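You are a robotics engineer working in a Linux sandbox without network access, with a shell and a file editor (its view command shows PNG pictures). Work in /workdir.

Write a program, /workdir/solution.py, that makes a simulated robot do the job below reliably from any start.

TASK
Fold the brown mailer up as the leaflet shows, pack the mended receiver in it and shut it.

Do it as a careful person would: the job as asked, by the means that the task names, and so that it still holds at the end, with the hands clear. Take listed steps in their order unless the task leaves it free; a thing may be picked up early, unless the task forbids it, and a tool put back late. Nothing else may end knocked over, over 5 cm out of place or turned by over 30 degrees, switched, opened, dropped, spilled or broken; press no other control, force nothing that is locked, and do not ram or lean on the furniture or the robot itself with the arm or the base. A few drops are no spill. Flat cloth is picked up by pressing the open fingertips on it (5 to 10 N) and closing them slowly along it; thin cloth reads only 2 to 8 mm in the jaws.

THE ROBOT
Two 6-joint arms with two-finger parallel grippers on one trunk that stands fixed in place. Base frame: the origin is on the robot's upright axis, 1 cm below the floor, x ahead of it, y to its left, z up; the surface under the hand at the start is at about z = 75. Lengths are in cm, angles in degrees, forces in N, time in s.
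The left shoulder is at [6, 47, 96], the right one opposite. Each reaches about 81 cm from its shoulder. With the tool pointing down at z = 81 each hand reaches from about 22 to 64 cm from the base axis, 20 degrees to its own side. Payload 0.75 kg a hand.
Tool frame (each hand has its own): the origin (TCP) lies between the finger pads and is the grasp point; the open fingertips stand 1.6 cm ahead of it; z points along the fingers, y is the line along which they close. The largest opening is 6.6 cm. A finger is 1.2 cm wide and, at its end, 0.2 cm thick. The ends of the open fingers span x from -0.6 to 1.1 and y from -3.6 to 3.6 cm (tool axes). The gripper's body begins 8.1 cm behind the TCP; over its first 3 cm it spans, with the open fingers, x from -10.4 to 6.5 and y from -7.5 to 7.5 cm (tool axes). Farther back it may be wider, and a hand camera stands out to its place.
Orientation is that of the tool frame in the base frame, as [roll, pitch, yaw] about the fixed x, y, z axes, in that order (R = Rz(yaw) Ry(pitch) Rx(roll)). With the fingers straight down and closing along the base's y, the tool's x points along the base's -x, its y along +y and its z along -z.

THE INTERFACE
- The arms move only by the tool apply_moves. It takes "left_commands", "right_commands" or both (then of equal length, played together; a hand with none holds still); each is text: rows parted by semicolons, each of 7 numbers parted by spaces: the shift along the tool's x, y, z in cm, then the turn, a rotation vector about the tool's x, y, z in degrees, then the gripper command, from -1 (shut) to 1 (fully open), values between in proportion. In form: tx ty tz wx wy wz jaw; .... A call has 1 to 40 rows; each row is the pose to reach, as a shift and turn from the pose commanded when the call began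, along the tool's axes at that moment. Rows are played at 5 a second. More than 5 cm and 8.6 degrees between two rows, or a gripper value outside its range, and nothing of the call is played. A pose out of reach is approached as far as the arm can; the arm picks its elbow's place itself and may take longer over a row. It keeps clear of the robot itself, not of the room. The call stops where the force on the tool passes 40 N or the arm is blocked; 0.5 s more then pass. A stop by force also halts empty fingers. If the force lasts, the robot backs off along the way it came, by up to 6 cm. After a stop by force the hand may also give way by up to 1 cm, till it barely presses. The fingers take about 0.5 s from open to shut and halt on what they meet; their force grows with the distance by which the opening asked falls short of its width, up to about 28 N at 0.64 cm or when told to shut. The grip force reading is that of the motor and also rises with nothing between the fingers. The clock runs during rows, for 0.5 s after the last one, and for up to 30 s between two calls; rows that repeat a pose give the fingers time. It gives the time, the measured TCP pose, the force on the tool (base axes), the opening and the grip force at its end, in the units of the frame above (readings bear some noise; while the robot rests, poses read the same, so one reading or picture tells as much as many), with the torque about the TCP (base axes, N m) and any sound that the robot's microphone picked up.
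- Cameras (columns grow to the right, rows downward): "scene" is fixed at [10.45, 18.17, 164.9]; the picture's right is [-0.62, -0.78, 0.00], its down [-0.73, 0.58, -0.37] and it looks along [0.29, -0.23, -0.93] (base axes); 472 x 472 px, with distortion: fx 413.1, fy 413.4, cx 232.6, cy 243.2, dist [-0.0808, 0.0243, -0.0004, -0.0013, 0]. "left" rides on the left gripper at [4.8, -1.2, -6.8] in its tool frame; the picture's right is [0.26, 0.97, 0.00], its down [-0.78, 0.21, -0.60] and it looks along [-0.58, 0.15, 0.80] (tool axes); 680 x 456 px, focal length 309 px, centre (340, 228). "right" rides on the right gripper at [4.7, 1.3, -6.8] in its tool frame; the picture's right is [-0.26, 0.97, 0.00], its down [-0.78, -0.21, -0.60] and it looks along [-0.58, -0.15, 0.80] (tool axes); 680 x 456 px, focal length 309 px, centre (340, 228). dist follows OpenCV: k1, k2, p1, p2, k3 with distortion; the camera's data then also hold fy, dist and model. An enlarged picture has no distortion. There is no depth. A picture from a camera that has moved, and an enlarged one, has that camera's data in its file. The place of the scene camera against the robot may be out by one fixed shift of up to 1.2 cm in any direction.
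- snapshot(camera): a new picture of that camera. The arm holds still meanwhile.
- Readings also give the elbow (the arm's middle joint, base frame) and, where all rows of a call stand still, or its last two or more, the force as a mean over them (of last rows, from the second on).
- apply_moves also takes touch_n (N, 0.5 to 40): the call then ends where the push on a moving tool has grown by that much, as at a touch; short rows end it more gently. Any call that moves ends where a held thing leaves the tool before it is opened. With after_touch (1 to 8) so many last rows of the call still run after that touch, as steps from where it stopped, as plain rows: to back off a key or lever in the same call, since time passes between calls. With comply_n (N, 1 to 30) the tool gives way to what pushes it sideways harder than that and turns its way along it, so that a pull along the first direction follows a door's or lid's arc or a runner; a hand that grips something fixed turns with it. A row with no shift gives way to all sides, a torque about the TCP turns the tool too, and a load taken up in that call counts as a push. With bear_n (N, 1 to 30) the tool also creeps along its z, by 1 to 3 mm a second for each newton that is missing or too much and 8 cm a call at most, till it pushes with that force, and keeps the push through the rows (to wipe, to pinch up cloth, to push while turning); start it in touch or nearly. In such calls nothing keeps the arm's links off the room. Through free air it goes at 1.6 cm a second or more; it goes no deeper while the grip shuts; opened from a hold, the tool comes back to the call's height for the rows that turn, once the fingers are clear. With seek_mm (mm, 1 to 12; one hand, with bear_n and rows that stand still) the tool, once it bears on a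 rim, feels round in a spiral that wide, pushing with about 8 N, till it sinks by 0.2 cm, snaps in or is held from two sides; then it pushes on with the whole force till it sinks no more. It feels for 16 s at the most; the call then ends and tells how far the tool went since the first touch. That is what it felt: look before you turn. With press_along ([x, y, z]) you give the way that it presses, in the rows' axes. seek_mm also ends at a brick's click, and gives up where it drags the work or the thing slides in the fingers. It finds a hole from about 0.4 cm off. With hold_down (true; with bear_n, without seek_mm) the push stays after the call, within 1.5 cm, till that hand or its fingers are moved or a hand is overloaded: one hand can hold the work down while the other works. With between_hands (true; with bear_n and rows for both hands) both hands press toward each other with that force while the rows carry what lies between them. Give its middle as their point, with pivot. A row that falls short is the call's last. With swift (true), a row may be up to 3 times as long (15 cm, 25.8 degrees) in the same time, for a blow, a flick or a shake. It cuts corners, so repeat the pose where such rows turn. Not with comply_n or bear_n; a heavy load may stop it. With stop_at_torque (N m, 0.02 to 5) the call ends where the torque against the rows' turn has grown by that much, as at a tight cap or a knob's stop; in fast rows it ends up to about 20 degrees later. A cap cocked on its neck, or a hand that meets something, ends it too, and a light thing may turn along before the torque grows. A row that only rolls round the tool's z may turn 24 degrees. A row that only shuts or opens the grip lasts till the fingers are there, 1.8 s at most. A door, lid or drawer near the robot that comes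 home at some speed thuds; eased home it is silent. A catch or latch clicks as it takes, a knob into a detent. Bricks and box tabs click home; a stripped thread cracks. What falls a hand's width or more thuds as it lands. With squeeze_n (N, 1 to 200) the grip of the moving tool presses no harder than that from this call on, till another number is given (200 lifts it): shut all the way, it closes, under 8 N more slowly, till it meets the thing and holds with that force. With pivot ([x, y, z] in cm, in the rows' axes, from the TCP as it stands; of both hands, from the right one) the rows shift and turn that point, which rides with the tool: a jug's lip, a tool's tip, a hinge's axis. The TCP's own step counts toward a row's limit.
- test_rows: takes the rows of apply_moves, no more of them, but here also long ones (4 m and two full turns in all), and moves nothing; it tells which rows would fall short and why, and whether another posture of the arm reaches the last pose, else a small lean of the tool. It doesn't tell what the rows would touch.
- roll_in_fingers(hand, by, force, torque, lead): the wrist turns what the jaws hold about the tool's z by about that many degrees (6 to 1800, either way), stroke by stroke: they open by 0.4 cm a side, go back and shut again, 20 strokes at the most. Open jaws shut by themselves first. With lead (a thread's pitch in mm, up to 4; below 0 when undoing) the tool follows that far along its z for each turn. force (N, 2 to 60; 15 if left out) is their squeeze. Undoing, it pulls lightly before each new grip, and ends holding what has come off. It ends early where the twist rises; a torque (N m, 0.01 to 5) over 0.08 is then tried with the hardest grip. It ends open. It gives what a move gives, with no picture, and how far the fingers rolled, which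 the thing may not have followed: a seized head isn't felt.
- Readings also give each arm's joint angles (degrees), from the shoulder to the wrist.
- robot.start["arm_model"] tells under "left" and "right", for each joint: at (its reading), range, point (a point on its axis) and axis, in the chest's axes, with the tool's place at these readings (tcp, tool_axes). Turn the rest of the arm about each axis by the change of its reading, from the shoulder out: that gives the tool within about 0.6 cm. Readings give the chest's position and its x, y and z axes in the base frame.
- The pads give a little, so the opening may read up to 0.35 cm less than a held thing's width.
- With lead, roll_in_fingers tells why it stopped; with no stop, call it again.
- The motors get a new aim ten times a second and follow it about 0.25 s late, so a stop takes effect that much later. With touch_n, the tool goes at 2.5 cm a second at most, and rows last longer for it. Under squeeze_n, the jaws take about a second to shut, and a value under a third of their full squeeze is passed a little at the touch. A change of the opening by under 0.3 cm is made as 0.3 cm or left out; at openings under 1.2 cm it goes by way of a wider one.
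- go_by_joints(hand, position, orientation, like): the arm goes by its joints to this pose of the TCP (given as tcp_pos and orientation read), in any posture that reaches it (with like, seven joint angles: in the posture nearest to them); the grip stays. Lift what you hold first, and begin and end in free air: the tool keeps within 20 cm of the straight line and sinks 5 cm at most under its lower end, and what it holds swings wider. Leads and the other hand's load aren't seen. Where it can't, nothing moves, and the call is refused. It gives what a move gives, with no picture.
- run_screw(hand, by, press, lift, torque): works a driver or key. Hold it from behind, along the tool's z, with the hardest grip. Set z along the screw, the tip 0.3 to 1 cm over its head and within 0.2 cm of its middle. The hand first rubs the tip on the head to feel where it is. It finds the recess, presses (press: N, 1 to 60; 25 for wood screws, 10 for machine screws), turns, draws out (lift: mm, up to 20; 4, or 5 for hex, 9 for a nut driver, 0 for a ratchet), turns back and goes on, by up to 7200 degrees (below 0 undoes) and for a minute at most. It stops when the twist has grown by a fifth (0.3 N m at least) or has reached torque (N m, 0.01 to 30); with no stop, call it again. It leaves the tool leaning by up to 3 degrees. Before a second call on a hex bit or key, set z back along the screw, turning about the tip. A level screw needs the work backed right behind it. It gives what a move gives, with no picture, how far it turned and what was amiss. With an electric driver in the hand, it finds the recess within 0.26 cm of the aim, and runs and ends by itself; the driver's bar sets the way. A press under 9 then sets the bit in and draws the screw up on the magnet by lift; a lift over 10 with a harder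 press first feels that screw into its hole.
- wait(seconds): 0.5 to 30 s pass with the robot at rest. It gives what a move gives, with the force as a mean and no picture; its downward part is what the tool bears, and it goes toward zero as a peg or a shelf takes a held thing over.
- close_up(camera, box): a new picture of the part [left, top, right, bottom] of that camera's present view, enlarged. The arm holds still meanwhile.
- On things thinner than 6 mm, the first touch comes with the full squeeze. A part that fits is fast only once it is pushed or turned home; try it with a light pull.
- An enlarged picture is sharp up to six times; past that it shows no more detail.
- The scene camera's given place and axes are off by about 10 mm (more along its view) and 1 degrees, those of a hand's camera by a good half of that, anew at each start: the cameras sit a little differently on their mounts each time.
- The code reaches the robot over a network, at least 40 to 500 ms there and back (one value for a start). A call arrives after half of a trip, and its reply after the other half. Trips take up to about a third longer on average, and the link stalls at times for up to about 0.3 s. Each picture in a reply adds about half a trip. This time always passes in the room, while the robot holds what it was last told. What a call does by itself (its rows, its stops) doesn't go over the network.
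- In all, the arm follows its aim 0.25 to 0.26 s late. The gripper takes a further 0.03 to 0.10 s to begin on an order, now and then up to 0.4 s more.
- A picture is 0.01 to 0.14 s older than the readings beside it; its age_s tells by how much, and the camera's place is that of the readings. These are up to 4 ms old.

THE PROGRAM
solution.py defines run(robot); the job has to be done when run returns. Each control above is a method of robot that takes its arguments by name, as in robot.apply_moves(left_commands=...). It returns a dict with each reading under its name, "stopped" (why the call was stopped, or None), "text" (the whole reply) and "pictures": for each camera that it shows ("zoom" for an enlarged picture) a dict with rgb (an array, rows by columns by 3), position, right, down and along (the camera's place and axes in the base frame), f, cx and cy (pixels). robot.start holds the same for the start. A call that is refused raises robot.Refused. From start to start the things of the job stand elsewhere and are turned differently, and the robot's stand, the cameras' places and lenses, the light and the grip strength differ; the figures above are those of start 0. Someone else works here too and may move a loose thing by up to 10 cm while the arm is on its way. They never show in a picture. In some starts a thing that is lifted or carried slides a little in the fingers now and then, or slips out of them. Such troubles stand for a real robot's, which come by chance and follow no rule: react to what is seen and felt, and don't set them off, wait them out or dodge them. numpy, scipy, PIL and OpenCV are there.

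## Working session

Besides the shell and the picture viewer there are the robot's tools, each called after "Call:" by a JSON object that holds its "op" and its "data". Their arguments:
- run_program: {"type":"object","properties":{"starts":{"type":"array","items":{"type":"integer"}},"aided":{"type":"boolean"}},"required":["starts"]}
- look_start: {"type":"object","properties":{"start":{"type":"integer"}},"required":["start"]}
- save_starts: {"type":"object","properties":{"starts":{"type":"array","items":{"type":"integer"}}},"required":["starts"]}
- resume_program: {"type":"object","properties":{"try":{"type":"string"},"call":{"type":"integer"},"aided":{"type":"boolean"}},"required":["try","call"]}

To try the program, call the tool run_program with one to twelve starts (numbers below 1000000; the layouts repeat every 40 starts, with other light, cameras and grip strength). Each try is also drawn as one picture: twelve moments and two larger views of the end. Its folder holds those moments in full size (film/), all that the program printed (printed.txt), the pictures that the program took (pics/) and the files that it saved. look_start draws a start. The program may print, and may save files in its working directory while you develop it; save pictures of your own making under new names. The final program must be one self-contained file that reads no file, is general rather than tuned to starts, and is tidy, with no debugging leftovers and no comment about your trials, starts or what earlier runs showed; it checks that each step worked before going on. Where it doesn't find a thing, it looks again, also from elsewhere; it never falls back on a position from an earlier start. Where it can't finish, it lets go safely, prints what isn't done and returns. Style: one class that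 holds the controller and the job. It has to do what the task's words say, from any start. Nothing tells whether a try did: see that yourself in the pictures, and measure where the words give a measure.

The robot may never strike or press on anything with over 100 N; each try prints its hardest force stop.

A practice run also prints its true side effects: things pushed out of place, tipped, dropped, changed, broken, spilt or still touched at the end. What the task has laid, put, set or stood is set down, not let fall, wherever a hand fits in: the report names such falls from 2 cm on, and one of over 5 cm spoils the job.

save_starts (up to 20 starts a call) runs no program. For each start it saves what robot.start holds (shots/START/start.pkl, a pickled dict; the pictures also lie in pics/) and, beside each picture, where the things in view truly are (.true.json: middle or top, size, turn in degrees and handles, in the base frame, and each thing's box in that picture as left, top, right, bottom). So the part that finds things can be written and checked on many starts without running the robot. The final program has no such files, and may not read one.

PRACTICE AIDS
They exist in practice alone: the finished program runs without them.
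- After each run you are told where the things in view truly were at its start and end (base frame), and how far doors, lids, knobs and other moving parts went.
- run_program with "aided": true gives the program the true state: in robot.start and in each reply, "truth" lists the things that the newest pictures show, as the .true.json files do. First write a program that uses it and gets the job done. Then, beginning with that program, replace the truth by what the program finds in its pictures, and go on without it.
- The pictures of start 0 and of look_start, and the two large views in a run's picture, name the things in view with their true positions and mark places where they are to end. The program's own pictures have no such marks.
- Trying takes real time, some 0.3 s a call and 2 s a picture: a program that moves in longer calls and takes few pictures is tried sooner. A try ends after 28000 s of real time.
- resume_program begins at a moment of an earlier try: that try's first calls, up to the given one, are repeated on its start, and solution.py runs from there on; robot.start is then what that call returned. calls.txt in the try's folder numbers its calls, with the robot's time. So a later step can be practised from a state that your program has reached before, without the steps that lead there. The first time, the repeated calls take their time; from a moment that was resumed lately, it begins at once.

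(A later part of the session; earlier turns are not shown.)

```bash
cd /workdir; cat dev/prim.py; cat dev/box.py; cat solution.py; cat show
```

```text
from world import *
Z=np.array([0,0,1.]); U=np.array([1.,0,0]); V=np.array([0,1.,0])
A=lambda *a:np.array(a,float)
def radial(d,a): return np.cos(np.radians(a))*d+np.sin(np.radians(a))*Z
def ang(g,k): return g.T['brown mailer '+{b:a for a,b in SHORT.items()}[k]]['now']
def begin(robot):
    g=World(robot); g.setup(pickle.load(open('/workdir/dev/cal21.pkl','rb')),np.array([37.2,6.4,74.12]),rz(-94.8)); return g
def hold(g,h,u,v,R,F=14,j=1):
    g.go(**{h:[W(A(u,v,7),R,j,F=0),W(A(u,v,1))]},step=3); g.go(**{h:[W(A(u,v,.4)),W(F=-F*Z)]},step=.3)
def free(g,h,z=8):
    p=g.des[h][0]; g.go(**{h:[W(F=0),W(A(p[0],p[1],z))]},step=2)
def test(g,**k):
    a={}
    for h,(p,R,j) in k.items():
        Rw=g.M@R; t,Q=g.read(h,g.o+g.M@p-Rw@TIP,Rw); p0,R0=g.cmd[h]
        a[h+'_commands']=' '.join(f'{v:.4f}' for v in [*(R0.T@(t-p0)),*Rot.from_matrix(R0.T@Q).as_rotvec(degrees=True),j])
    return g.call('test_rows',**a)['text']
S={'left':-1,'right':1}
OTHER={'left':'right','right':'left'}
def drag(g,x,y,yaw,u=12,v=0):
    P={h:A(S[h]*u,v,.3) for h in H}
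    g.go(**{h:[W(P[h]+7*Z,lean(h,25,0),-1,F=0),W(P[h]+.8*Z)] for h in H},step=3)
    g.go(**{h:[W(P[h]),W(F=-8*Z)] for h in H},step=.3)
    P={h:A(*g.now(h)[0][:2],.3) for h in H}
    g.reframe(A(x,y,g.o[2]),rz(yaw)); e={h:P[h]-g.des[h][0] for h in H}
    g.go(**{h:W(P[h],lean(h,25,0),F=-8*Z+2.5*unit(e[h])) for h in H},step=.8)
    for i in range(3):
        e={h:(P[h]-g.now(h)[0])*[1,1,0] for h in H}; g.log('drag',e)
        if max(np.linalg.norm(x) for x in e.values())<.5: break
        g.go(**{h:W(g.des[h][0]+e[h]) for h in H},step=.3)
    g.go(**{h:[W(A(*g.now(h)[0][:2],.3),F=-5*Z),W(F=0),W(g.now(h)[0]+1.5*Z,n=2),W(P[h]+7*Z)] for h in H})
def edge_lift(g,h,c,d,L,R,J,f,top,push=7.5,down=13,rep=None,turn=None):
    """c: hinge point in line with the push, d: outward, L: distance of the edge"""
    o=OTHER[h]
    g.go(**{h:[W(c+(L+.5)*d+6*Z,R,J,f,0),W(c+(L+.5)*d+1*Z,R,J,f)]},step=3)
    g.go(**{h:[W(c+(L+.4)*d,R,J,f),W(F=-3*Z)]},step=.3); rep and rep('planted')
    g.go(**{h:[W(c+L*d,R,J,f,-2*d-3*Z),W(F=-push*d-2*Z)],o:[W(F=-down*Z+2*d),W(F=-down*Z+push*d)]},step=.2); rep and rep('pushed')
    for a in [5,*range(10,top+1,10)]:
        r=radial(d,a); Q=R if turn is None else rv(np.cross(d,Z),turn(a))@R
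        g.go(**{h:W(c+L*r,Q,J,f,-push*r),o:W(F=-down*Z+(push-1.5)*d*np.cos(np.radians(a)))},step=.25,hold=0); rep and rep(a)
def pinch_lift(g,h,c,d,L,R,top,down=15,N=6,span=6.05,drop=.16):
    """c: hinge point (z 0.15), d: outward, L: distance of the edge, R: upright tool"""
    ax=np.cross(d,Z); P=c+(L-span)*d+.15*Z
    def at(a,F,gap=None,dz=0,less=0):
        e=c+L*radial(d,a)-drop*radial(d,a+90)-P; t=np.degrees(np.arctan2(e[2],e@d)); gap=gap or np.linalg.norm(e)
        return W(P+unit(e)*gap/2+dz*Z,rv(ax,t)@R,(gap-less)/3.3-1,F=-F*Z)
    g.go(**{h:[at(0,0,6.6,5),at(0,0,6.6,1)]},step=3)
    for i in range(4):
        g.go(**{h:[at(0,0,6.6),at(0,down,6.6)]},step=.3)
        g.go(**{h:at(0,down,less=.8)},hold=4,squeeze_n=N); gap=g.r[h+'_finger_gap']; grip=g.r[h+'_grip_force']
        g.go(**{h:[at(a,down,less=span-gap+.6) for a in range(10,top+1,10)]},turn=4.5,hold=0)
        ok=g.r[h+'_grip_force']>1.5; g.log(' pinch',gap,grip,g.r[h+'_finger_gap'],g.r[h+'_grip_force'],g.angles())
        g.go(**{h:[at(top,3,6.6),at(top,0,6.6,1.5),at(0,0,6.6,4)]},squeeze_n=200); g.log('  free',g.angles())
        if ok: return True
        g.snap(h); g.relocate(); g.go(**{h:at(0,0,6.6,1)})

def wedge_wall(g,h,sv,rep):
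    s=S[h]; o=OTHER[h]; d=sv*V; c=A(0,5.15*sv,.15); R=lean(h,55,0)
    def at(a,u,r=4.2,R=R,off=.45): return W(c+s*u*U+r*radial(d,a)-off*radial(d,a+90),R,-1)
    hold(g,o,-2*s,-1*sv,lean(o,50,0),10,-1)
    g.go(**{h:[W(A(s*15,9.2*sv,7),R,-1),W(A(s*13.6,9.0*sv,1.5))]},step=3)
    g.go(**{h:[W(A(s*13.2,9.0*sv,.55))]},step=.4); rep('low')
    g.go(**{h:[W(A(s*10,9.1*sv,.6))]},step=.4); rep('in')
    g.go(**{h:[W(A(s*7.7,9.2*sv,.7))]},step=.4); rep('under'); g.look('under')
    for a,u in ((30,7.5),(45,7.2),(60,7),(75,6.7),(90,6.5),(105,6.3),(120,6.3),(135,6.3)):
        g.go(**{h:at(a,u)},step=.5,hold=0); rep(a)
    g.look('135')
    g.go(**{o:[W(F=0),W(g.des[o][0]+A(-2*s,0,1)),W(A(-16*s,0,3))]},step=2); rep('unheld')
    for a in (150,160,170):
        g.go(**{h:at(a,6.3,R=lean(h,45,0))},step=.5,hold=0); rep(a)
    g.look('170')
    g.go(**{h:[at(a,6.3) for a in (150,130,110,90,70)]},step=.8); rep('rel')
    g.go(**{h:[at(60,16),W(A(s*18,7*sv,9))]},step=2); g.look('done'); g.relocate()

def low(R): return -np.sign(R[2,1])
def dig(g,h,c,d,L,R,top,push=5,rep=None):
    """lift a flat flap by its edge with the lower finger"""
    f=low(R); z0=(.21*abs(R[2,1])-.15)*Z
    g.go(**{h:[W(c+(L+.6)*d+4*Z,R,1,f,0),W(c+(L+.4)*d+Z,R,1,f)]},step=3)
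    g.go(**{h:[W(c+(L+.3)*d+z0,R,1,f),W(F=-2*Z),W(c+L*d+z0,R,1,f,-push*d-1.5*Z)]},step=.3)
    g.go(**{h:[W(c+L*radial(d,a)+z0,R,1,f,-push*radial(d,a)) for a in np.linspace(0,top,6)[1:]]},step=.2); rep and rep('dug')
    g.go(**{h:[W(F=0),W(c+(L+.7)*radial(d,top),R,1,f)]},step=.5); rep and rep('let go')
def raise_wall(g,h,sv,rep,top=95):
    s=S[h]; d=sv*V; c=A(0,5.15*sv,.15); R=lean(h,61,0,-90*sv); f=low(R)
    dig(g,h,A(7.99*s,7.0*sv,.15),s*U,4.69,lean(h,10,0,-90*sv),27,4,rep=rep)
    g.go(**{h:[W(A(13.4*s,7.9*sv,1.2),R,1,f)]}); g.go(**{h:[W(A(13.2*s,7.9*sv,.33),R,1,f)]},step=.3); rep('low')
    g.go(**{h:[W(A(11.5*s,8.1*sv,.35),R,1,f)]},step=.4); rep('in')
    g.go(**{h:[W(A(9.5*s,8.8*sv,.5),R,1,f),W(A(7.6*s,9.2*sv,.55),rz(12*s*sv)@R,1,f)]},step=.4); rep('in')
    def at(a,u=7.3,k=0,r=4.1,off=.3): return W(c+s*u*U+r*radial(d,a)-off*radial(d,a+90),rz(12*s*sv)@lean(h,61-7*a/90,0,-sv*max(0,90-a)),1,f,k*(.8+.025*a)*radial(d,a+90))
    for a,u in ((15,7.5),(25,7.4),(40,7.4),(55,7.4),(70,7.3),(85,7.3),(top,7.3)):
        g.go(**{h:at(a,u,1)},step=.5); rep(a)
        if ang(g,'BW' if sv>0 else 'FW')<a-20: raise RuntimeError('lost')
    g.look('up')
    g.go(**{h:[at(80),at(65),at(50),at(50,14.5)]},step=1); rep('out')
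    g.go(**{h:W(A(s*18,7*sv,9))},step=2)
def overfold(g,h,sv,rep,top=168):
    s=S[h]; o=OTHER[h]; d=sv*V; c=A(0,5.15*sv,.15)
    def at(a,u=6.3,k=0,r=4.2,off=.45): return W(c+s*u*U+r*radial(d,a)-off*radial(d,a+90),rz(s*sv*np.interp(a,[90,130],[20,0]))@lean(h,np.interp(a,[120,165],[52,40]),0),-1,0,k*(.4+.028*a)*radial(d,a+90))
    g.go(**{h:[W(A(s*17,10*sv,7),at(30)['R'],-1),at(25,14)]},step=2)
    g.go(**{h:[at(25,9),at(35,7.5),at(50,6.6)]},step=.6); rep('behind')
    for a in (65,80,95,110,125,135): g.go(**{h:at(a,k=min(1,(a-45)/50))},step=.5,hold=0); rep(a)
    g.look('135')
    g.go(**{o:[W(F=0),W(g.des[o][0]+A(-2*s,0,1)),W(A(-17*s,g.des[o][0][1],2))]},step=2); rep('unheld')
    for a in (150,160,top): g.go(**{h:at(a,k=1)},step=.5,hold=0); rep(a)
    g.look('top')
    g.go(**{h:[at(a) for a in (150,130,110,90,70)]},step=.8); rep('rel')
    g.go(**{h:[at(60,16),W(A(s*18,7*sv,9))]},step=2); g.look('done'); g.relocate()
def guarded(f):
    def run(robot):
        try: f(robot)
        except Exception as e:
            import traceback; print('ABORT',repr(e),[f'{t.name}:{t.lineno}' for t in traceback.extract_tb(e.__traceback__)])
        for g in LAST: g.save()
    return run
def check(h,w,angs,o=A(39.7,1,74.1),M=rz(-90),lim=.8):
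    R=w['R']; j=w['j']; p=w['p']-R[:,1]*w['f']*(j+1)*1.65; q=ik(h,o+M@p-M@R@TIP,M@R)
    Q=(np.vstack(box.hand_parts(h,(j+1)*3.3))@R.T+p)@M.T+[o[0],0,0]
    return f"{h[0]} q{None if q is None else q.round(0)} leaf{(60+.27*Q[:,2]-Q[:,0]).min():.0f} body{np.where(Q[:,2]<15,Q[:,0],99).min()-17.7:.0f} "+box.card_clear(h,p,R,(j+1)*3.3,angs,lim)
def wall_grip(h,sv,a,j,psi=40,back=0,F=0):
    s=S[h]; d=sv*V; R=rv(np.cross(d,Z),a-90)@lean(h,90-psi,0)
    return W(A(6.6*s,5.15*sv,.15)+4.0*radial(d,a)-back*R[:,2],R,j,0,F)
def wall_press(h,sv,a,k=0,off=.45,u=4,r=4.2):
    s=S[h]; d=sv*V; R=rv(np.cross(d,Z),np.interp(a,[90,165],[-35,20]))@lean(h,25,0)
    return W(A(u*s,5.15*sv,.15)+r*radial(d,a)-off*radial(d,a+90),R,-1,0,-k*Z)
def mix(a,keys,Rs): return Slerp(keys,Rot.from_matrix(Rs))(np.clip(a,keys[0],keys[-1])).as_matrix()
def wall_push(h,sv,a,k=0,off=.2,u=6.7,r=4.1,back=0,ar=None):
    s=S[h]; d=sv*V; ar=a if ar is None else ar
    flat=lambda a:rv(np.cross(d,Z),a-90)@lean(h,55,0)
    R=mix(ar,[30,90,125,168],[flat(32),flat(80),rz(50*s*sv)@lean(h,42,0),rz(65*s*sv)@lean(h,20,0)])
    M=k*.28*(.44*a+6)/r
    return W(A(u*s,5.15*sv,.15)+r*radial(d,a)-off*radial(d,a+90)-back*R[:,2],R,1,-s*sv,M*(radial(d,a+90)-np.interp(a,[120,160],[.7,.3])*radial(d,a)))
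import numpy as np
from lib import rv,rz
from scipy.spatial import ConvexHull
def sym(h): return h+[(-u,v) for u,v in h[::-1] if u!=0]
def mir(h): return h+[(u,-v) for u,v in h[::-1]]
EAR=[(7.99,5.45),(12.25,5.45),(12.68,5.9),(12.68,8.65),(10.2,10.1),(7.99,10.25)]
WING=[(7.21,10.65),(7.9,10.8),(8.6,11.15),(9.25,11.65),(10.15,12.65),(11.0,13.95),(11.57,15.0),(11.57,18.25),(7.21,19.85)]
PAN={'base':(None,None,None,sym([(8.32,-5.15),(8.32,5.15)])),
 'FW':('base',(0,-5.15),(-1,0),sym([(0,-9.35),(.55,-9.5),(.95,-9.9),(1.12,-10.45),(8,-10.45),(8,-5.15)])),
 'BW':('base',(0,5.15),(1,0),sym([(8,5.15),(8,10.46)])),
 'LID':('BW',(0,10.46),(1,0),sym([(7.25,10.46),(7.25,20.4)])),
 'tk':('LID',(0,20.4),(1,0),sym([(6.75,20.4),(6.75,22.95),(6.58,23.8),(6.1,24.5),(5.39,24.98),(4.5,25.15)]))}
for s,l,L in ((1,'r','R'),(-1,'l','L')):
    m=lambda P:[(s*u,v) for u,v in P][::s]
    PAN[l+'fe']=('FW',(7.99*s,0),(0,-s),m([(u,-v) for u,v in EAR[::-1]])); PAN[l+'be']=('BW',(7.99*s,0),(0,-s),m(EAR)); PAN[l+'w']=('LID',(7.21*s,0),(0,-s),m(WING))
    PAN[L+'O']=('base',(8.32*s,0),(0,-s),m(mir([(8.32,-5.15),(8.85,-5.32),(13.63,-5.32)])))
    PAN[L+'T']=(L+'O',(13.63*s,0),(0,-s),m(mir([(13.63,-4.9),(14.31,-4.87)])))
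    PAN[L+'I']=(L+'T',(14.31*s,0),(0,-s),m(mir([(14.31,-4.87),(19.33,-4.57),(19.33,-1.15),(19.63,-.8)])))
def frames(ang):
    F={'base':(np.eye(3),np.zeros(3))}
    for n,(par,pv,ax,_) in PAN.items():
        if par:
            R=rv([*ax,0],ang.get(n,0)); c=np.array([*pv,.15]); A,t=F[par]; F[n]=(A@R,t+A@(c-R@c))
    return F
def polys(ang,z=.15):
    return {n:np.column_stack([PAN[n][3],np.full(len(PAN[n][3]),z)])@R.T+t for n,(R,t) in frames(ang).items()}
def bx(x,y,z): return np.array([(a,b,c) for a in x for b in y for c in z],float)
def hand_parts(h,gap):
    """convex parts in tool axes, origin at the fingertips"""
    f=np.vstack([bx((-.2,.78),(0,.21),(1.6,)),bx((-2.0,1.85),(.46,2.3),(-3.6,)),bx((-2.65,2.7),(.6,2.6),(-5,)),bx((-2,2),(.65,2.6),(-7.6,))])+[0,gap/2,0]
    cy=-1.4 if h=='left' else 1.4
    P=[f,f*[1,-1,1],bx((-3.2,2),(-7.5,7.5),(-8.1,-10.8)),bx((4.2,6.5),(cy-1.1,cy+1.1),(-7,-9.4)),bx((-11,-5.5),(-2.4,2.4),(-10.5,-15)),bx((-3,3),(-3,3),(-10.8,-22))]
    return [p-[.28,0,1.6] for p in P]
import functools
@functools.lru_cache(None)
def hulls(h,gap):
    out=[]
    for P in hand_parts(h,gap):
        C=ConvexHull(P); E={tuple(sorted((t[i],t[i-1]))) for t in C.simplices for i in range(3)}
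        out.append((np.vstack([np.linspace(P[a],P[b],int(np.linalg.norm(P[a]-P[b])/.7)+2) for a,b in E]),np.unique(C.equations.round(4),axis=0)))
    return out
NAMES=['f+','f-','rail','cam','dummy','body']
def inside(Q,h,p,R,gap):
    q=(Q-p)@R; return min(((q@e[:,:3].T+e[:,3]).max(1).min(),NAMES[i]) for i,(_,e) in enumerate(hulls(h,round(gap*2)/2)))
def clearance(hands,O=None,M=None):
    out=[]
    for h,o in (('left','right'),('right','left')):
        p,R,gap=hands[h]
        for i,(P,_) in enumerate(hulls(h,round(gap*2)/2)):
            Q=P@R.T+p; d,n=inside(Q,o,*hands[o]); out.append((d,f'{h} {NAMES[i]}/{n}'))
            if i>1: out.append((Q[:,2].min(),f'{h} {NAMES[i]}/table'))
            if O is not None: out.append(((60+.27*Q[:,2]-(Q@M.T+O)[:,0]).min(),f'{h} {NAMES[i]}/leaflet'))
    return min(out)
import cv2
@functools.lru_cache(None)
def cloud(n):
    P=np.array(PAN[n][3],float); out=[np.linspace(a,b,int(np.linalg.norm(a-b)/.25)+2) for a,b in zip(P,np.roll(P,-1,0))]
    G=np.stack(np.meshgrid(*[np.arange(P[:,i].min(),P[:,i].max(),.35) for i in (0,1)]),-1).reshape(-1,2)
    out.append(np.array([g for g in G if cv2.pointPolygonTest(P.astype(np.float32),tuple(g),False)>0]).reshape(-1,2))
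    Q=np.vstack(out); return np.column_stack([Q,np.full(len(Q),.15)])
def card_clear(h,p,R,gap,ang,lim=.8):
    out=[]
    for n,(A,t) in frames(ang).items():
        Q=cloud(n)@A.T+t; q=(Q-p)@R
        for i,(_,e) in enumerate(hulls(h,round(gap*10)/10)):
            D=(q@e[:,:3].T+e[:,3]).max(1)-.15
            if D.min()<lim: out.append((round(float(D.min()),2),n,NAMES[i],round(float(-q[D.argmin(),2]),1)))
    for i,(P,_) in enumerate(hulls(h,round(gap*10)/10)):
        z=(P@R.T+p)[:,2].min()
        if z<lim: out.append((round(float(z),2),'table',NAMES[i],0))
    return ' '.join(f'{n}/{a}@{d}:{c}' for c,n,a,d in sorted(out))
import sys; sys.path.insert(0,'/workdir/dev')
from job import *
@guarded
def run(robot):
    g=resume(robot,'070_start21/state106'); h='left'; o='right'; rep=reporter(g,h,only='FW BW lfe lbe LO LT LI'); g.snap('left'); g.relocate()
    drop_front(g,o); grip_front(g,o); g.look('held'); g.relocate()
    g.go(left=W(A(-22,-3,10),lean(h,10,0,-90)))
    crack_side(g,h,rep); g.look('cracked'); g.relocate(); assert ang(g,'LO')>20
    roll_side(g,h,rep); g.go(left=W(A(-20,0,12))); g.look('done')
#!/bin/bash
# show [cols] [width] [run] : log + montage of the latest run
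R=${3:-$(ls -d runs/* | sort -V | tail -1)}; echo $R; sed "s/  */ /g; s/\[ /[/g" $R/log.txt | cut -c1-300; tail -5 $R/printed.txt
python3 tmp/mont.py tmp/a.png ${1:-5} ${2:-320} $(ls $R/pics/*.png | grep -v /000_ | tail -${N:-3})
```

```bash
cd /workdir; cat dev/job.py; cat dev/kin.py; cat dev/search.py; cat dev/draw.py
```

```text
from prim import *
def moment(k,a): return k*np.interp(a,[0,10,30,55,140],[0,55,70,45,50])
def wall_pose(h,sv,a):
    s=S[h]
    if sv<0: return rz(-s*np.interp(a,[0,60],[12,22]))@lean(h,np.interp(a,[0,40,140],[61,58,45]),0,-90)
    flat=lambda a:rv(U,a-90)@lean(h,55,0)
    return mix(a,[0,35,90,135],[rz(12*s)@lean(h,61,0,-90),flat(42),flat(80),rz(45*s)@lean(h,42,0)])
def wall_way(h,sv,a,u=6.7,k=0,back=0,rad=0,r=4.1,off=None):
    s=S[h]; d=sv*V; R=wall_pose(h,sv,a); M=k*moment(.28,a)/r
    off=.2+(.45*np.sin(np.radians(a)) if sv<0 else 0)
    return W(A(u*s,5.15*sv,.15)+r*radial(d,a)-off*radial(d,a+90)-back*R[:,2],R,1,-s,M*(radial(d,a+90)-rad*radial(d,a)))
def crack_wall(g,h,sv,rep):
    s=S[h]; R=lean(h,61,0,-90); f=-s
    c=A(7.99*s,7.2*sv,.15); Q=start_flap(g,h,c,s*U,4.69,lean(h,0,0,-90),6,rep,top=38)
    g.go(**{h:[edge_way(c,s*U,4.69,15,.7,Q,1),edge_way(c,s*U,4.69,15,.7,Q,1,0,0,.8)]}); rep('dug')
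    g.go(**{h:[W(A(13.4*s,7.9*sv,1.2),R,1,f)]}); g.go(**{h:[W(A(13.2*s,7.9*sv,.5),R,1,f),W(A(11.5*s,8.1*sv,.5),R,1,f),W(A(9.5*s,8.8*sv,.5),R,1,f),W(A(7.8*s,9.2*sv,.6),wall_pose(h,sv,0),1,f)]},step=.4); rep('in')
    for a in (15,35,55,72):
        w=wall_way(h,sv,a,8.0,1); w['F']=w['F']-s*5*U; g.go(**{h:w},step=.4); rep(a)
    g.go(**{h:[wall_way(h,sv,a,u) for a,u in ((55,8.2),(35,8.5),(20,8.8))]+[wall_way(h,sv,20,8.8,back=7)]},step=.8); rep('down')
def lift_wall(g,h,sv,angles,rep):
    for a in angles:
        g.go(**{h:wall_way(h,sv,a,np.interp(a,[8,30],[7.2,6.9]),k=min(1,a/60),rad=np.interp(a,[50,90],[0,.9]))},step=.5,hold=0); rep(a)
def press_wall(g,h,sv,rep,wait):
    g.go(**{h:W(F=g.F[h]-10*Z-3*sv*V)}); g.call('wait',seconds=wait); rep('pressed')
    g.go(**{h:[wall_way(h,sv,a,k=max(0,a-80)/55) for a in (135,120,105,90,68)]},step=.8); rep('rel')
    g.go(**{h:wall_way(h,sv,68,back=11)})
def set_wall(g,h,sv,rep):
    g.go(**{h:[wall_way(h,sv,24,back=9),wall_way(h,sv,24,back=4)]},step=2); g.go(**{h:wall_way(h,sv,24)},step=.8); rep('in')
    for a in (40,55,70,85,100,115,130,140):
        g.go(**{h:wall_way(h,sv,a,k=min(1,(a-35)/45),rad=.9)},step=.5,hold=0); rep(a)
def reporter(g,h,lim=2.2):
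    def rep(t):
        e=g.now(h)[0]-g.des[h][0]; g.log(t,e.round(1),g.angles())
        if np.linalg.norm(e)>lim: g.look('off'); raise RuntimeError('off')
    return rep
def flap_way(c,d,a,r,off,R,f,j=1,push=0,tang=0):
    return W(c+r*radial(d,a)-off*radial(d,a+90),R,j,f,-push*radial(d,a)+tang*radial(d,a+90))
def plant(g,h,c,d,L,R,push,rep,j=1):
    """set the outer finger's inner face against the edge of a flat flap"""
    f=np.sign(R[:,1]@d); z0=(.21*abs(R[2,1])+.49*abs(R[2,0])-.15)*Z
    g.go(**{h:[W(c+(L+.6)*d+4*Z,R,j,f,0),W(c+(L+.4)*d+Z,R,j,f)]},step=3)
    g.go(**{h:[W(c+(L+.3)*d+z0,R,j,f),W(F=-2*Z),W(c+L*d+z0,R,j,f,-push*d-1.5*Z)]},step=.3); rep('planted')
    return f,z0
def edge_way(c,d,L,a,depth,R,j,push=0,tang=0,out=0):
    """the flap's edge lies on the outer finger's inner face, depth above its tip; once they are parallel the tip bears on the flap"""
    f=np.sign(R[:,1]@d); e=radial(d,a); n=radial(d,a+90); z=R[:,2] if R[:,2]@n<0 and a<130 else -e
    return W(c+(L+out)*e-.15*n+depth*z,R,j,f,-push*e+tang*n)
def start_flap(g,h,c,d,L,R0,M,rep,j=1,depth=.7,top=45):
    """R0: upright tool with the jaws along d"""
    tilt=lambda t:rv(np.cross(d,Z),t)@R0; push=max(5,1.7*M/L)
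    plant(g,h,c,d,L,tilt(-10),push,rep,j)
    g.go(**{h:[edge_way(c,d,L,a,0,tilt(t),j,push,M/L*min(1,a/10)) for a,t in ((10,-10),(20,-7),(29,-3))]},step=.2,turn=3); rep('first')
    R=tilt(-18); f=np.sign(R[:,1]@d)
    g.go(**{h:[edge_way(c,d,L,16,0,tilt(-8),j,1),edge_way(c,d,L,10,0,tilt(-14),j,0,0,.6),W(c+(L+.4)*d,R,j,f),W(c+(L-.3)*d,R,j,f,-3*d)]},step=.5); rep('under')
    g.go(**{h:[edge_way(c,d,L,a,depth,R,j,3,k*M/L) for a,k in ((14,1),(30,1),(top,.7))]},step=.25); rep('second')
    return R
def front_wall(g,h,rep):
    s=S[h]; c=A(2.2*s,-5.15,.15); d=-V; j=.4
    R=start_flap(g,h,c,d,5.3,lean(h,0,0),20,rep,j)
    for a in (65,90,115,135,150):
        R=lean(h,np.interp(a,[75,120],[0,25]),-15); g.go(**{h:edge_way(c,d,5.3,a,np.interp(a,[60,100],[.7,1.1]),R,j,2,2.3)},step=.4,hold=0); rep(a)
    g.go(**{h:W(F=g.F[h]-10*Z)}); g.call('wait',seconds=10); rep('pressed'); g.look('pressed')
    g.go(**{h:[edge_way(c,d,5.3,a,1.1,R,j,0,max(0,a-80)/20) for a in (135,120,105,90,70)]},step=.8); rep('rel')
    g.go(**{h:W(g.des[h][0]+5*Z)})
def shift(g,h,x,y,yaw):
    """drag with the holding hand"""
    p,R=g.now(h); p[2]=g.des[h][0][2]; R=g.des[h][1]; g.go(**{h:W(F=-9*Z)})
    g.reframe(A(x,y,g.o[2]),rz(yaw)); e=p-g.des[h][0]
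    g.go(**{h:W(p,R,F=-9*Z+2.5*unit(e))},step=.8)
    g.go(**{h:W(A(*g.now(h)[0][:2],p[2]),F=-5*Z)}); free(g,h,3)
def crack_wing(g,h,rep):
    s=S[h]; c=A(7.21*s,16.2,.15); Q=start_flap(g,h,c,s*U,4.36,lean(h,0,0,-90),12,rep,top=42)
    g.go(**{h:[edge_way(c,s*U,4.36,17,.7,Q,1),edge_way(c,s*U,4.36,17,.7,Q,1,0,0,.8)]}); rep('dug')
def wing_way(h,a,u=9,k=0,back=0,r=10.3,z=.35):
    s=S[h]; R=rv(U,.85*a)@lean(h,60,0,-90)
    return W(A(u*s,5.15,.15)+r*radial(V,a)+z*radial(V,a+90)-back*R[:,2],R,1,-s,k*moment(.28,a)/r*radial(V,a+90))
def lift_by_wing(g,h,rep,top=75):
    g.go(**{h:wing_way(h,0,12.5,z=1)}); g.go(**{h:[wing_way(h,0,12),wing_way(h,0,10.2),wing_way(h,2)]},step=.4); rep('in')
    for a in (15,35,55,top): g.go(**{h:wing_way(h,a,k=1)},step=.8); rep(a)
    g.go(**{h:[wing_way(h,a) for a in (55,35,22)]+[wing_way(h,22,17)]},step=1.5); rep('out')
def lid_way(h,a,u=6.2,k=0,back=0,r=9.3,off=.25,rad=0):
    s=S[h]; R=rv(U,np.interp(a,[0,75,115],[0,62,75]))@lean(h,np.interp(a,[5,30],[61,72]),0,-90)
    return W(A(u*s,5.15,.15)+r*radial(V,a)-off*radial(V,a+90)-back*R[:,2],R,np.interp(a,[25,50],[1,0]),-s,k*moment(.28,a)/r*(radial(V,a+90)-rad*radial(V,a)))
def lift_by_wing(g,h,rep,top=82):
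    g.go(**{h:wing_way(h,0,12.5,z=1)}); g.go(**{h:[wing_way(h,0,12),wing_way(h,0,10.2),wing_way(h,2,8.7)]},step=.4); rep('in')
    g.go(**{h:[wing_way(h,a,u,k=1) for a,u in ((15,8.6),(35,8.4),(55,8.3))]},step=.8); rep('one')
    g.go(**{h:[wing_way(h,a) for a in (35,15)]+[lid_way(h,5,9)]},step=1.5); rep('down')
    g.go(**{h:lid_way(h,5)},step=.6); rep('in')
    for a in (20,35,50,65,top): g.go(**{h:lid_way(h,a,k=1)},step=.8,hold=0); rep(a)
    g.go(**{h:[lid_way(h,a) for a in (65,45,25)]+[lid_way(h,25,17)]},step=1.5); rep('out')
def set_lid_wall(g,h,rep):
    g.go(**{h:[lid_way(h,22,17),lid_way(h,22,12)]},step=2); g.go(**{h:lid_way(h,22)},step=1); rep('in')
    for a in (40,55,70,85,100,115,130,145,155):
        g.go(**{h:lid_way(h,a,k=min(1,(a-35)/45),rad=.5)},step=.8,hold=0); rep(a)
    g.call('wait',seconds=10); g.look('pressed')
    g.go(**{h:[lid_way(h,a,k=max(0,a-80)/55) for a in (135,120,105,90,72)]},step=1.2); rep('rel')
    g.go(**{h:lid_way(h,72,17)})
def back_way(h,a,u=5.5,k=0,r=10.5,off=.6):
    s=S[h]; R=rv(U,np.interp(a,[30,80],[30,0]))@lean(h,np.interp(a,[20,40,100,150],[66,75,70,52]),0,-90)
    return W(A(u*s,5.15,.15)+r*radial(V,a)-off*radial(V,a+90),R,-1,0,k*moment(.28,a)/r*radial(V,a+90))
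def set_lid_wall(g,h,rep):
    g.go(**{h:[back_way(h,30,18),back_way(h,21,13)]},step=2); g.go(**{h:back_way(h,21)},step=1); rep('in')
    for a in (40,70,100,130,145,160):
        g.go(**{h:[back_way(h,b,k=np.clip((b-35)/45,0,1)) for b in (a-15,a)]},step=.8,hold=0); rep(a)
    g.call('wait',seconds=10); g.look('pressed')
    g.go(**{h:[back_way(h,a,k=max(0,a-80)/55) for a in (135,120,105,90,72)]},step=1.2); rep('rel')
    g.go(**{h:back_way(h,72,17)})
def back_way(h,a,u=5.5,k=0,off=.35):
    s=S[h]; R=lean(h,np.interp(a,[45,90,150],[66,62,45]),np.interp(a,[45,80,140],[30,35,0]),0); r=np.interp(a,[60,150],[9.5,8.5])
    return W(A(u*s,5.15,.15)+r*radial(V,a)-off*radial(V,a+90),R,-1,0,k*moment(.28,a)/r*(radial(V,a+90)-.5*radial(V,a)))
def set_lid_wall(g,h,rep):
    g.go(**{h:[lid_way(h,22,17),lid_way(h,22,12)]},step=2); g.go(**{h:lid_way(h,22)},step=1); rep('in')
    g.go(**{h:[lid_way(h,a,k=min(1,(a-35)/45),rad=.5) for a in (40,55,70,85,100,112)]},step=.8); rep('one')
    g.go(**{h:[lid_way(h,a) for a in (90,70,45)]+[lid_way(h,45,15),back_way(h,40,15),back_way(h,40)]},step=1.5); rep('behind')
    for a in (70,100,130,145,158):
        g.go(**{h:[back_way(h,b,k=np.clip((b-55)/55,0,1)) for b in (a-15,a)]},step=.8,hold=0); rep(a)
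    g.call('wait',seconds=10); g.look('pressed')
    g.go(**{h:[back_way(h,a,k=max(0,a-80)/55) for a in (135,120,105,90,68)]},step=1.2); rep('rel')
    g.go(**{h:back_way(h,68,17)})
def ear_way(h,sv,a,k=0,back=0,r=3.6,z=2.4):
    s=S[h]; e=lambda a:np.cos(np.radians(a))*s*U-np.sin(np.radians(a))*sv*V
    R=rz(-s*sv*np.interp(a,[0,160],[-10,8]))@lean(h,52,0,-90); off=np.interp(a,[0,50,90,160],[.9,.5,.3,.6])
    return W(A(7.99*s,5.3*sv,z)+r*e(a)-off*e(a+90)-back*R[:,2],R,-1,0,k*moment(.085,a)/r*e(a+90))
def fold_ear(g,h,sv,rep,top=160):
    g.go(**{h:[ear_way(h,sv,-28,back=6),ear_way(h,sv,-28)]},step=2); rep('behind')
    for a in (30,60,90,120,top): g.go(**{h:[ear_way(h,sv,b,1) for b in (a-15,a)]},step=.5,hold=0); rep(a)
    g.go(**{h:[ear_way(h,sv,a) for a in (135,110,85,65)]+[ear_way(h,sv,65,back=8)]},step=1); rep('out')
def ear_way(h,sv,a,k=0,back=0,z=2.0):
    s=S[h]; e=lambda a:np.cos(np.radians(a))*s*U-np.sin(np.radians(a))*sv*V; r=np.interp(a,[0,60,120],[3.3,3.3,3.7])
    R=rz(-s*(np.interp(a,[0,60,110],[-10,0,18]) if sv>0 else np.interp(a,[0,160],[10,-6])))@lean(h,52,0,-90); off=np.interp(a,[0,50,90,160],[.9,.5,.3,.6])
    return W(A(7.99*s,np.interp(a,[0,40,100,160],[5.3,4.9,5.2,5.6])*sv,z)+r*e(a)-off*e(a+90)-back*R[:,2],R,-1,0,k*moment(.085,a)/r*e(a+90))
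def hold_in(g,h,u,v,R,F=15,j=1):
    p=A(u,v,1); up=p-8*R[:,2]
    g.go(**{h:[W(A(*g.des[h][0][:2],max(8.5,g.des[h][0][2])),F=0),W(up+A(9*S[h],-3,0),R,j),W(up),W(p)]},step=3); g.go(**{h:[W(A(u,v,.4)),W(F=-F*Z)]},step=.3)
def free_in(g,h):
    p,R=g.des[h]; g.go(**{h:[W(F=0),W(p-9*R[:,2])]},step=2)
def ear_way(h,sv,a,k=0,back=0,z=2.2):
    s=S[h]; e=lambda a:np.cos(np.radians(a))*s*U-np.sin(np.radians(a))*sv*V; r=np.interp(a,[0,60,120],[3.3,3.3,3.6])
    R=lean(h,52,np.interp(a,[0,60,110],[12,0,-25]) if sv>0 else np.interp(a,[0,160],[-12,6]),-100 if sv>0 else -90); off=np.interp(a,[0,50,90,160],[.9,.5,.3,.6])
    return W(A(7.99*s,np.interp(a,[0,40,100,160],[5.3,4.9,5.2,5.6])*sv,z)+r*e(a)-off*e(a+90)-back*R[:,2],R,-1,0,k*moment(.085,a)/r*e(a+90))
def ear_way(h,sv,a,k=0,back=0):
    s=S[h]; e=lambda a:np.cos(np.radians(a))*s*U-np.sin(np.radians(a))*sv*V; r=np.interp(a,[0,60,120],[3.5,3.4,3.6]); z=np.interp(a,[0,35,90,150],[1.0,1.25,2.0,1.6])
    R=lean(h,50,np.interp(a,[0,45,110],[32,12,-25]) if sv>0 else np.interp(a,[0,60,160],[-25,-8,6]),-100 if sv>0 else -90); off=np.interp(a,[0,50,90,160],[.6,.45,.3,.6])
    return W(A(7.99*s,np.interp(a,[0,40,100,160],[5.2,5.1,5.3,5.4])*sv,z)+r*e(a)-off*e(a+90)-back*R[:,2],R,-1,0,k*moment(.085,a)/r*e(a+90))

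def reporter(g,h,lim=2.2,only=None):
    def rep(t):
        e=g.now(h)[0]-g.des[h][0]; a=g.angles()
        if only: a=' '.join(w for w in a.split() if '=' not in w or w.split('=')[0] in only.split())
        g.log(t,e.round(1),a)
        if np.linalg.norm(e)>lim: g.look('off'); raise RuntimeError('off')
    return rep
def crack_side(g,h,rep):
    s=S[h]; d=s*U; c=A(8.32*s,-2.3,.15); R=start_flap(g,h,c,d,11.0,lean(h,0,0,-90),15,rep,j=0,top=40)
    g.go(**{h:[edge_way(c,d,11,a,np.interp(a,[40,80],[.7,1.2]),R,0,1,1.2) for a in (55,70,85)]},step=.8); rep('up')
    g.go(**{h:[edge_way(c,d,11,a,1.2,R,0,1) for a in (70,55,40)]+[edge_way(c,d,11,30,0,R,0,0,0,1),W(A(20*s,-2.3,13))]},step=1.5); rep('down')
def roll_side(g,h,rep):
    s=S[h]; d=s*U; c=A(8.32*s,-.5,.15); c2=A(8.1*s,-.5,5.6)
    up=lambda a:flap_way(c,d,a,np.interp(a,[50,90],[9.6,9.8]),.4,lean(h,np.interp(a,[50,92],[55,30]),0,-90),0,-1,.5,.7*(a>50))
    g.go(**{h:[W(A(23*s,-.5,8),up(0)['R'],-1),up(15)]},step=2); rep('behind')
    g.go(**{h:[up(a) for a in (30,45,60,75,92)]},step=.8,hold=0); rep('up')
    for b in (115,135,155,175):
        R=lean(h,np.interp(b,[92,150],[30,0]),np.interp(b,[115,175],[0,-28]),-90); g.go(**{h:flap_way(c2,d,b,4.3,.4,R,0,-1,0,2)},step=.5,hold=0); rep(b)
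    f=-np.sign(R[:,1]@d)
    g.go(**{h:flap_way(c2,d,175,4.3,.4,R,f,1,0,2)}); rep('open')
    for b in (195,215): g.go(**{h:flap_way(c2,d,b,4.3,.4,R,f,1,0,2)},step=.5); rep(b)
    g.look('over'); return R
def two_tips(h,inner,outer,v,fwd,F=0,less=0):
    """inner, outer: (outward distance, height) of the two fingertips"""
    e=A(*outer)-inner; m=(A(*outer)+inner)/2
    return W(A(m[0]*S[h],v,m[1]),rv(U,-fwd)@lean(h,np.degrees(np.arctan2(-e[1],e[0])),0,-90),max(np.hypot(*e)-less,0)/3.3-1,0,F)
def roll_side(g,h,rep):
    s=S[h]; d=s*U; v=-2; c=A(8.32*s,v,.15); c2=A(8.1*s,v,5.5)
    def up(a):
        R=lean(h,55,0,-90); return flap_way(c,d,a,np.interp(a,[50,90],[9.3,9.3]),.25,R,-np.sign(R[:,1]@d),np.interp(a,[20,75],[-1,.4]),.8,.7*(a>50))
    f=up(0)['f']
    g.go(**{h:[W(A(23*s,v,8),up(0)['R'],-1),up(15)]},step=2); rep('behind')
    g.go(**{h:[up(a) for a in (30,45,60,75,92)]},step=.8,hold=0); rep('up')
    for b in (120,145,165): g.go(**{h:flap_way(c2,d,b,3.9,.2,lean(h,np.interp(b,[92,165],[55,38]),0,-90),f,.7,0,2)},step=.5,hold=0); rep(b)
    for b in (180,195,210,225,240,255,270):
        a=np.radians(b); inner=A(7.64,5.4)+3.1*A(np.cos(a),np.sin(a))+.15*A(np.sin(a),-np.cos(a))
        g.go(**{h:two_tips(h,inner,(8.45,2.3),v,np.interp(b,[190,240],[0,-20]),-3*np.cos(a)**2*Z)},step=.4,turn=4); rep((b,g.r[h+'_finger_gap'],g.r[h+'_grip_force']))
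        if b in (195,240): g.look('b')
    g.go(**{h:W(j=-1)},hold=4); rep((b,g.r[h+'_finger_gap'],g.r[h+'_grip_force']))
    g.go(**{h:[W(j=-.2,n=3),W(g.des[h][0]-6*g.des[h][1][:,2])]}); rep('off')
def grip_front(g,h,u=3.2,F=8):
    s=S[h]; R=lean(h,30,0); p=A(u*s,-5.3,2.4)
    g.go(**{h:[W(A(*g.des[h][0][:2],max(8.5,g.des[h][0][2])),F=0),W(A(14*s,-5.5,9),R,0),W(p-7*R[:,2]-.3*V)]},step=3); g.go(**{h:[W(p-.3*V)]},step=1)
    g.go(**{h:[W(p,j=-1,n=5),W(F=-F*Z)]},hold=2)
def drop_front(g,h):
    p,R=g.des[h]; g.go(**{h:[W(F=0),W(j=0,n=3),W(p-7*R[:,2])]},step=2)
def erect_back(g,h,rep):
    g.go(**{h:[back_way(h,66,17),back_way(h,66)]},step=2.5); g.go(**{h:[back_way(h,a) for a in (85,102)]},step=.8,hold=3); rep('erect')
    g.go(**{h:[back_way(h,76),back_way(h,76,17)]},step=1.5); rep('erected')
def dig(g,h,c,d,L,R0,M,top,rep,j=-.2):
    """R0: upright tool with the jaws along d"""
    tilt=lambda a:rv(np.cross(d,Z),-10+.7*a)@R0; push=max(6,1.7*M/L)
    plant(g,h,c,d,L,tilt(0),push,rep,j)
    g.go(**{h:[edge_way(c,d,L,a,0,tilt(a),j,push,M/L*np.interp(a,[0,10,30,55],[0,.8,1,.6])) for a in np.linspace(0,top,6)[1:]]},step=.25,turn=3); rep('first')
    g.go(**{h:[edge_way(c,d,L,top/2,0,tilt(top/2),j,1.5),edge_way(c,d,L,top/3,0,tilt(top/3),j,0,0,.9)]},step=.5); rep('dug')
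def crack_side(g,h,rep):
    s=S[h]; d=s*U; dig(g,h,A(13.8*s,-2.3,.15),d,5.53,lean(h,0,0,-90),13,52,rep)
    c=A(8.32*s,-2.3,.15); R=lean(h,58,0,-90); f=np.sign(R[:,1]@d)
    w=lambda a,r=7.4,k=0:flap_way(c,d,a,r,-.25,R,f,1,0,k*moment(.2,a)/r)
    g.go(**{h:w(3,12.3)}); g.go(**{h:[w(0,11.8),w(0,7.8)]},step=.6); rep('in')
    for a in (15,30,50,70,90): g.go(**{h:w(a,k=1)},step=.6,hold=0); rep(a)
    g.go(**{h:[w(70),w(50),w(32),w(28,13.5)]},step=1.5); rep('down')
import numpy as np
from scipy.spatial.transform import Rotation as Rot
SIDE={'left':1,'right':-1}
def Rz(a): c,s=np.cos(a),np.sin(a); return np.array([[c,-s,0],[s,c,0],[0,0,1.]])
def Ry(a): c,s=np.cos(a),np.sin(a); return np.array([[c,0,s],[0,1.,0],[-s,0,c]])
def q6(r,h): return np.array(r[h+'_joint angles'])[[0,1,3,4,5,6]]
def fk(h,q,full=False):
    s=-SIDE[h]; a=np.radians(q); p0=np.array([6,-47*s,96.])
    R0=Rz(s*a[0]); R1=R0@Ry(a[1]); p1=p0+R1@[5.955,0,30]; R2=R1@Ry(a[2]); p2=p1+R2[:,2]*30
    R3=R2@Rz(s*a[3]); R4=R3@Ry(a[4]); R5=R4@Rz(s*a[5]); p=p2+R5[:,2]*19.97
    if full: return p,R5,np.array([p0,p0,p1,p2,p2,p2]),np.array([R0[:,2]*s,R1[:,1],R2[:,1],R2[:,2]*s,R3[:,1],R4[:,2]*s])
    return p,R5
def ik(h,p,R,flip=False):
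    s=-SIDE[h]; w=p-R[:,2]*19.97-[6,-47*s,96.]; y=np.arctan2(w[1],w[0]); r=np.hypot(w[0],w[1]); d=np.hypot(r,w[2]); L=np.hypot(30,5.955); b=np.arctan2(5.955,30)
    c=(d*d-L*L-900)/(60*L)
    if abs(c)>1: return None
    e=np.arccos(c); a1=np.arctan2(r,w[2])-np.arctan2(30*np.sin(e),L+30*np.cos(e))-b; a2=e+b
    W=(Rz(y)@Ry(a1+a2)).T@R; f=-1 if flip else 1
    a4=f*np.arccos(np.clip(W[2,2],-1,1)); a3=np.arctan2(f*W[1,2],f*W[0,2]); a5=np.arctan2(f*W[2,1],-f*W[2,0])
    return np.degrees([s*y,a1,a2,s*a3,a4,s*a5])
def jac(h,q):
    p,R,P,A=fk(h,q,True); return np.vstack([np.cross(A,p-P).T,A.T])
def grav(h,q):
    """gravity torque about each joint, N m (rough masses)"""
    p,R,P,A=fk(h,q,True)
    ms=[(0.79,P[1]+(P[2]-P[1])*.69,1),(0.32,P[2]+(P[3]-P[2])*.45,2),(0.41,P[2]+(P[3]-P[2])*.86,3),(0.12,P[3]+R[:,2]*4.7,4),(0.6,P[3]+R[:,2]*10.5-R[:,0]*1.5,5)]
    t=np.zeros(6)
    for m,c,k in ms: t[:k+1]+=(np.cross(c-P[:k+1],[0,0,-.0981*m])*A[:k+1]).sum(1)
    return t
from job import *
import itertools
def cloud_all(an,skip=()):
    Q=[];N=[]
    for n,(R,t) in box.frames(an).items():
        if n in skip: continue
        c=box.cloud(n)[::2]; Q.append(c@R.T+t); N+=[n]*len(c)
    return np.vstack(Q),np.array(N)
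def margin(h,p,R,j,f,C,near=2.5,x0=40,other=None):
    gap=round((j+1)*3.3,1); c=p-R[:,1]*f*gap/2; M=rz(-90); o=A(x0,1,74.1); q=ik(h,o+M@c-M@R@TIP,M@R)
    if q is None or q[4]<14 or q[4]>120 or abs(q[5])>165 or abs(q[3])>165 or q[0]>67: return -9,'joint',q
    Q,N=C; k=np.linalg.norm(Q-p,axis=1)>near; Q=Q[k]; N=N[k]; x=(Q-c)@R; out=[]
    for i,(P,e) in enumerate(box.hulls(h,gap)):
        D=(x@e[:,:3].T+e[:,3]).max(1)-.15; out.append((D.min(),N[D.argmin()]+'/'+box.NAMES[i])); P=P@R.T+c
        if i>1: out+=[(P[:,2].min()-.3,'table'),((60+.27*P[:,2]-x0-P[:,1]).min(),'leaf'),(np.where(P[:,2]<15,x0+P[:,1],99).min()-17.2,'body')]
    if other is not None: out.append(box.clearance({h:(c,R,gap),OTHER[h]:other}))
    return (*min(out),q)
def search(h,cases,outs,fwds,spins,n=6,skip=(),**k):
    cs=[(p,j,f,cloud_all(an,skip)) for p,j,f,an in cases]; res=[]
    for o,f_,s in itertools.product(outs,fwds,spins):
        m=min((margin(h,p,lean(h,o,f_,s),j,f,C,**k) for p,j,f,C in cs),key=lambda m:m[0]); res.append((round(m[0],1),(o,f_,s),m[1],None if m[2] is None else m[2].round(0)))
    for r in sorted(res,key=lambda r:-r[0])[:n]: print(*r)
import sys; sys.path.insert(0,'/workdir/dev')
from ana import *
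from box import *
def render(ang,hands,eye,at=(0,0,5),half=14,S=300,pose=(np.eye(3),np.zeros(3)),tag='',nparts=4):
    d=-unit(eye); r=unit(np.cross(d,[0,1e-3,1])); u=np.cross(r,d); B=np.array([r,-u,d]); k=S/2/half
    im=np.full((S,S,3),150,np.float32); Z=np.full((S,S),1e9); X,Y=np.meshgrid(np.arange(S),np.arange(S))
    def face(P,col,edge=False):
        q=(P-at)@B.T; q[:,:2]=q[:,:2]*k+S/2
        nn=sum(np.cross(a,b) for a,b in zip(P-P[0],np.roll(P,-1,0)-P[0])); nn=unit(nn)
        n=sum(np.cross(a,b) for a,b in zip(q-q[0],np.roll(q,-1,0)-q[0]))
        m=np.zeros((S,S),np.uint8); pts=[(q[:,:2]*16).astype(np.int32)]; cv2.fillPoly(m,pts,1,8,4)
        if edge: cv2.polylines(m,pts,True,2,1,8,4)
        yy,xx=np.nonzero(m)
        z=np.clip(q[0,2]-(n[0]*(xx-q[0,0])+n[1]*(yy-q[0,1]))/(n[2]+1e-9),q[:,2].min(),q[:,2].max()); e=m[yy,xx]==2; z=z-e*.1
        w=z<Z[yy,xx]; Z[yy[w],xx[w]]=z[w]; im[yy[w],xx[w]]=np.array(col)*(.6+.4*abs(nn@unit([.3,.5,.8])))*np.where(e[w],.3,1)[:,None]
    for n,P in polys(ang).items(): face(P@pose[0].T+pose[1],(90,220,160) if n[-1]=='e' and n!='base' else (110,170,225) if n[-1] not in 'Iwk' else (150,150,255),True)
    for h,(p,R,gap) in hands.items():
        for part in hand_parts(h,gap)[:nparts]:
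            Q=part@R.T+p
            for t in ConvexHull(Q).simplices: face(Q[t],(130,70,60) if h=='left' else (60,60,120))
    im=im.astype(np.uint8); cv2.putText(im,tag,(3,14),0,.45,(0,0,0)); return im
def view(v,eye,**k):
    T=v['T']; ang={b:T['brown mailer '+a]['now'] for a,b in SHORT.items() if 'brown mailer '+a in T}; m=T['brown mailer']
    return render(ang,v['hands'],eye,pose=(v['M'].T@rz(m['yaw']),v['M'].T@(np.array(m['centre'])-[0,0,.15]-v['o'])),tag=v['tag'],**k)
if __name__=='__main__':
    run=sorted(glob.glob('/workdir/runs/*'),key=lambda s:int(s.split('/')[-1].split('_')[0]))[-1] if sys.argv[1]=='-' else sys.argv[1]
    V=[r['view'] for r in pickle.load(open(run+'/rec.pkl','rb')) if 'view' in r]
    V=eval('V['+sys.argv[2]+']'); eyes=[eval(a) for a in sys.argv[3:]]
    mont([view(v,e) for v in V for e in eyes],'/workdir/tmp/b.png',6)
```

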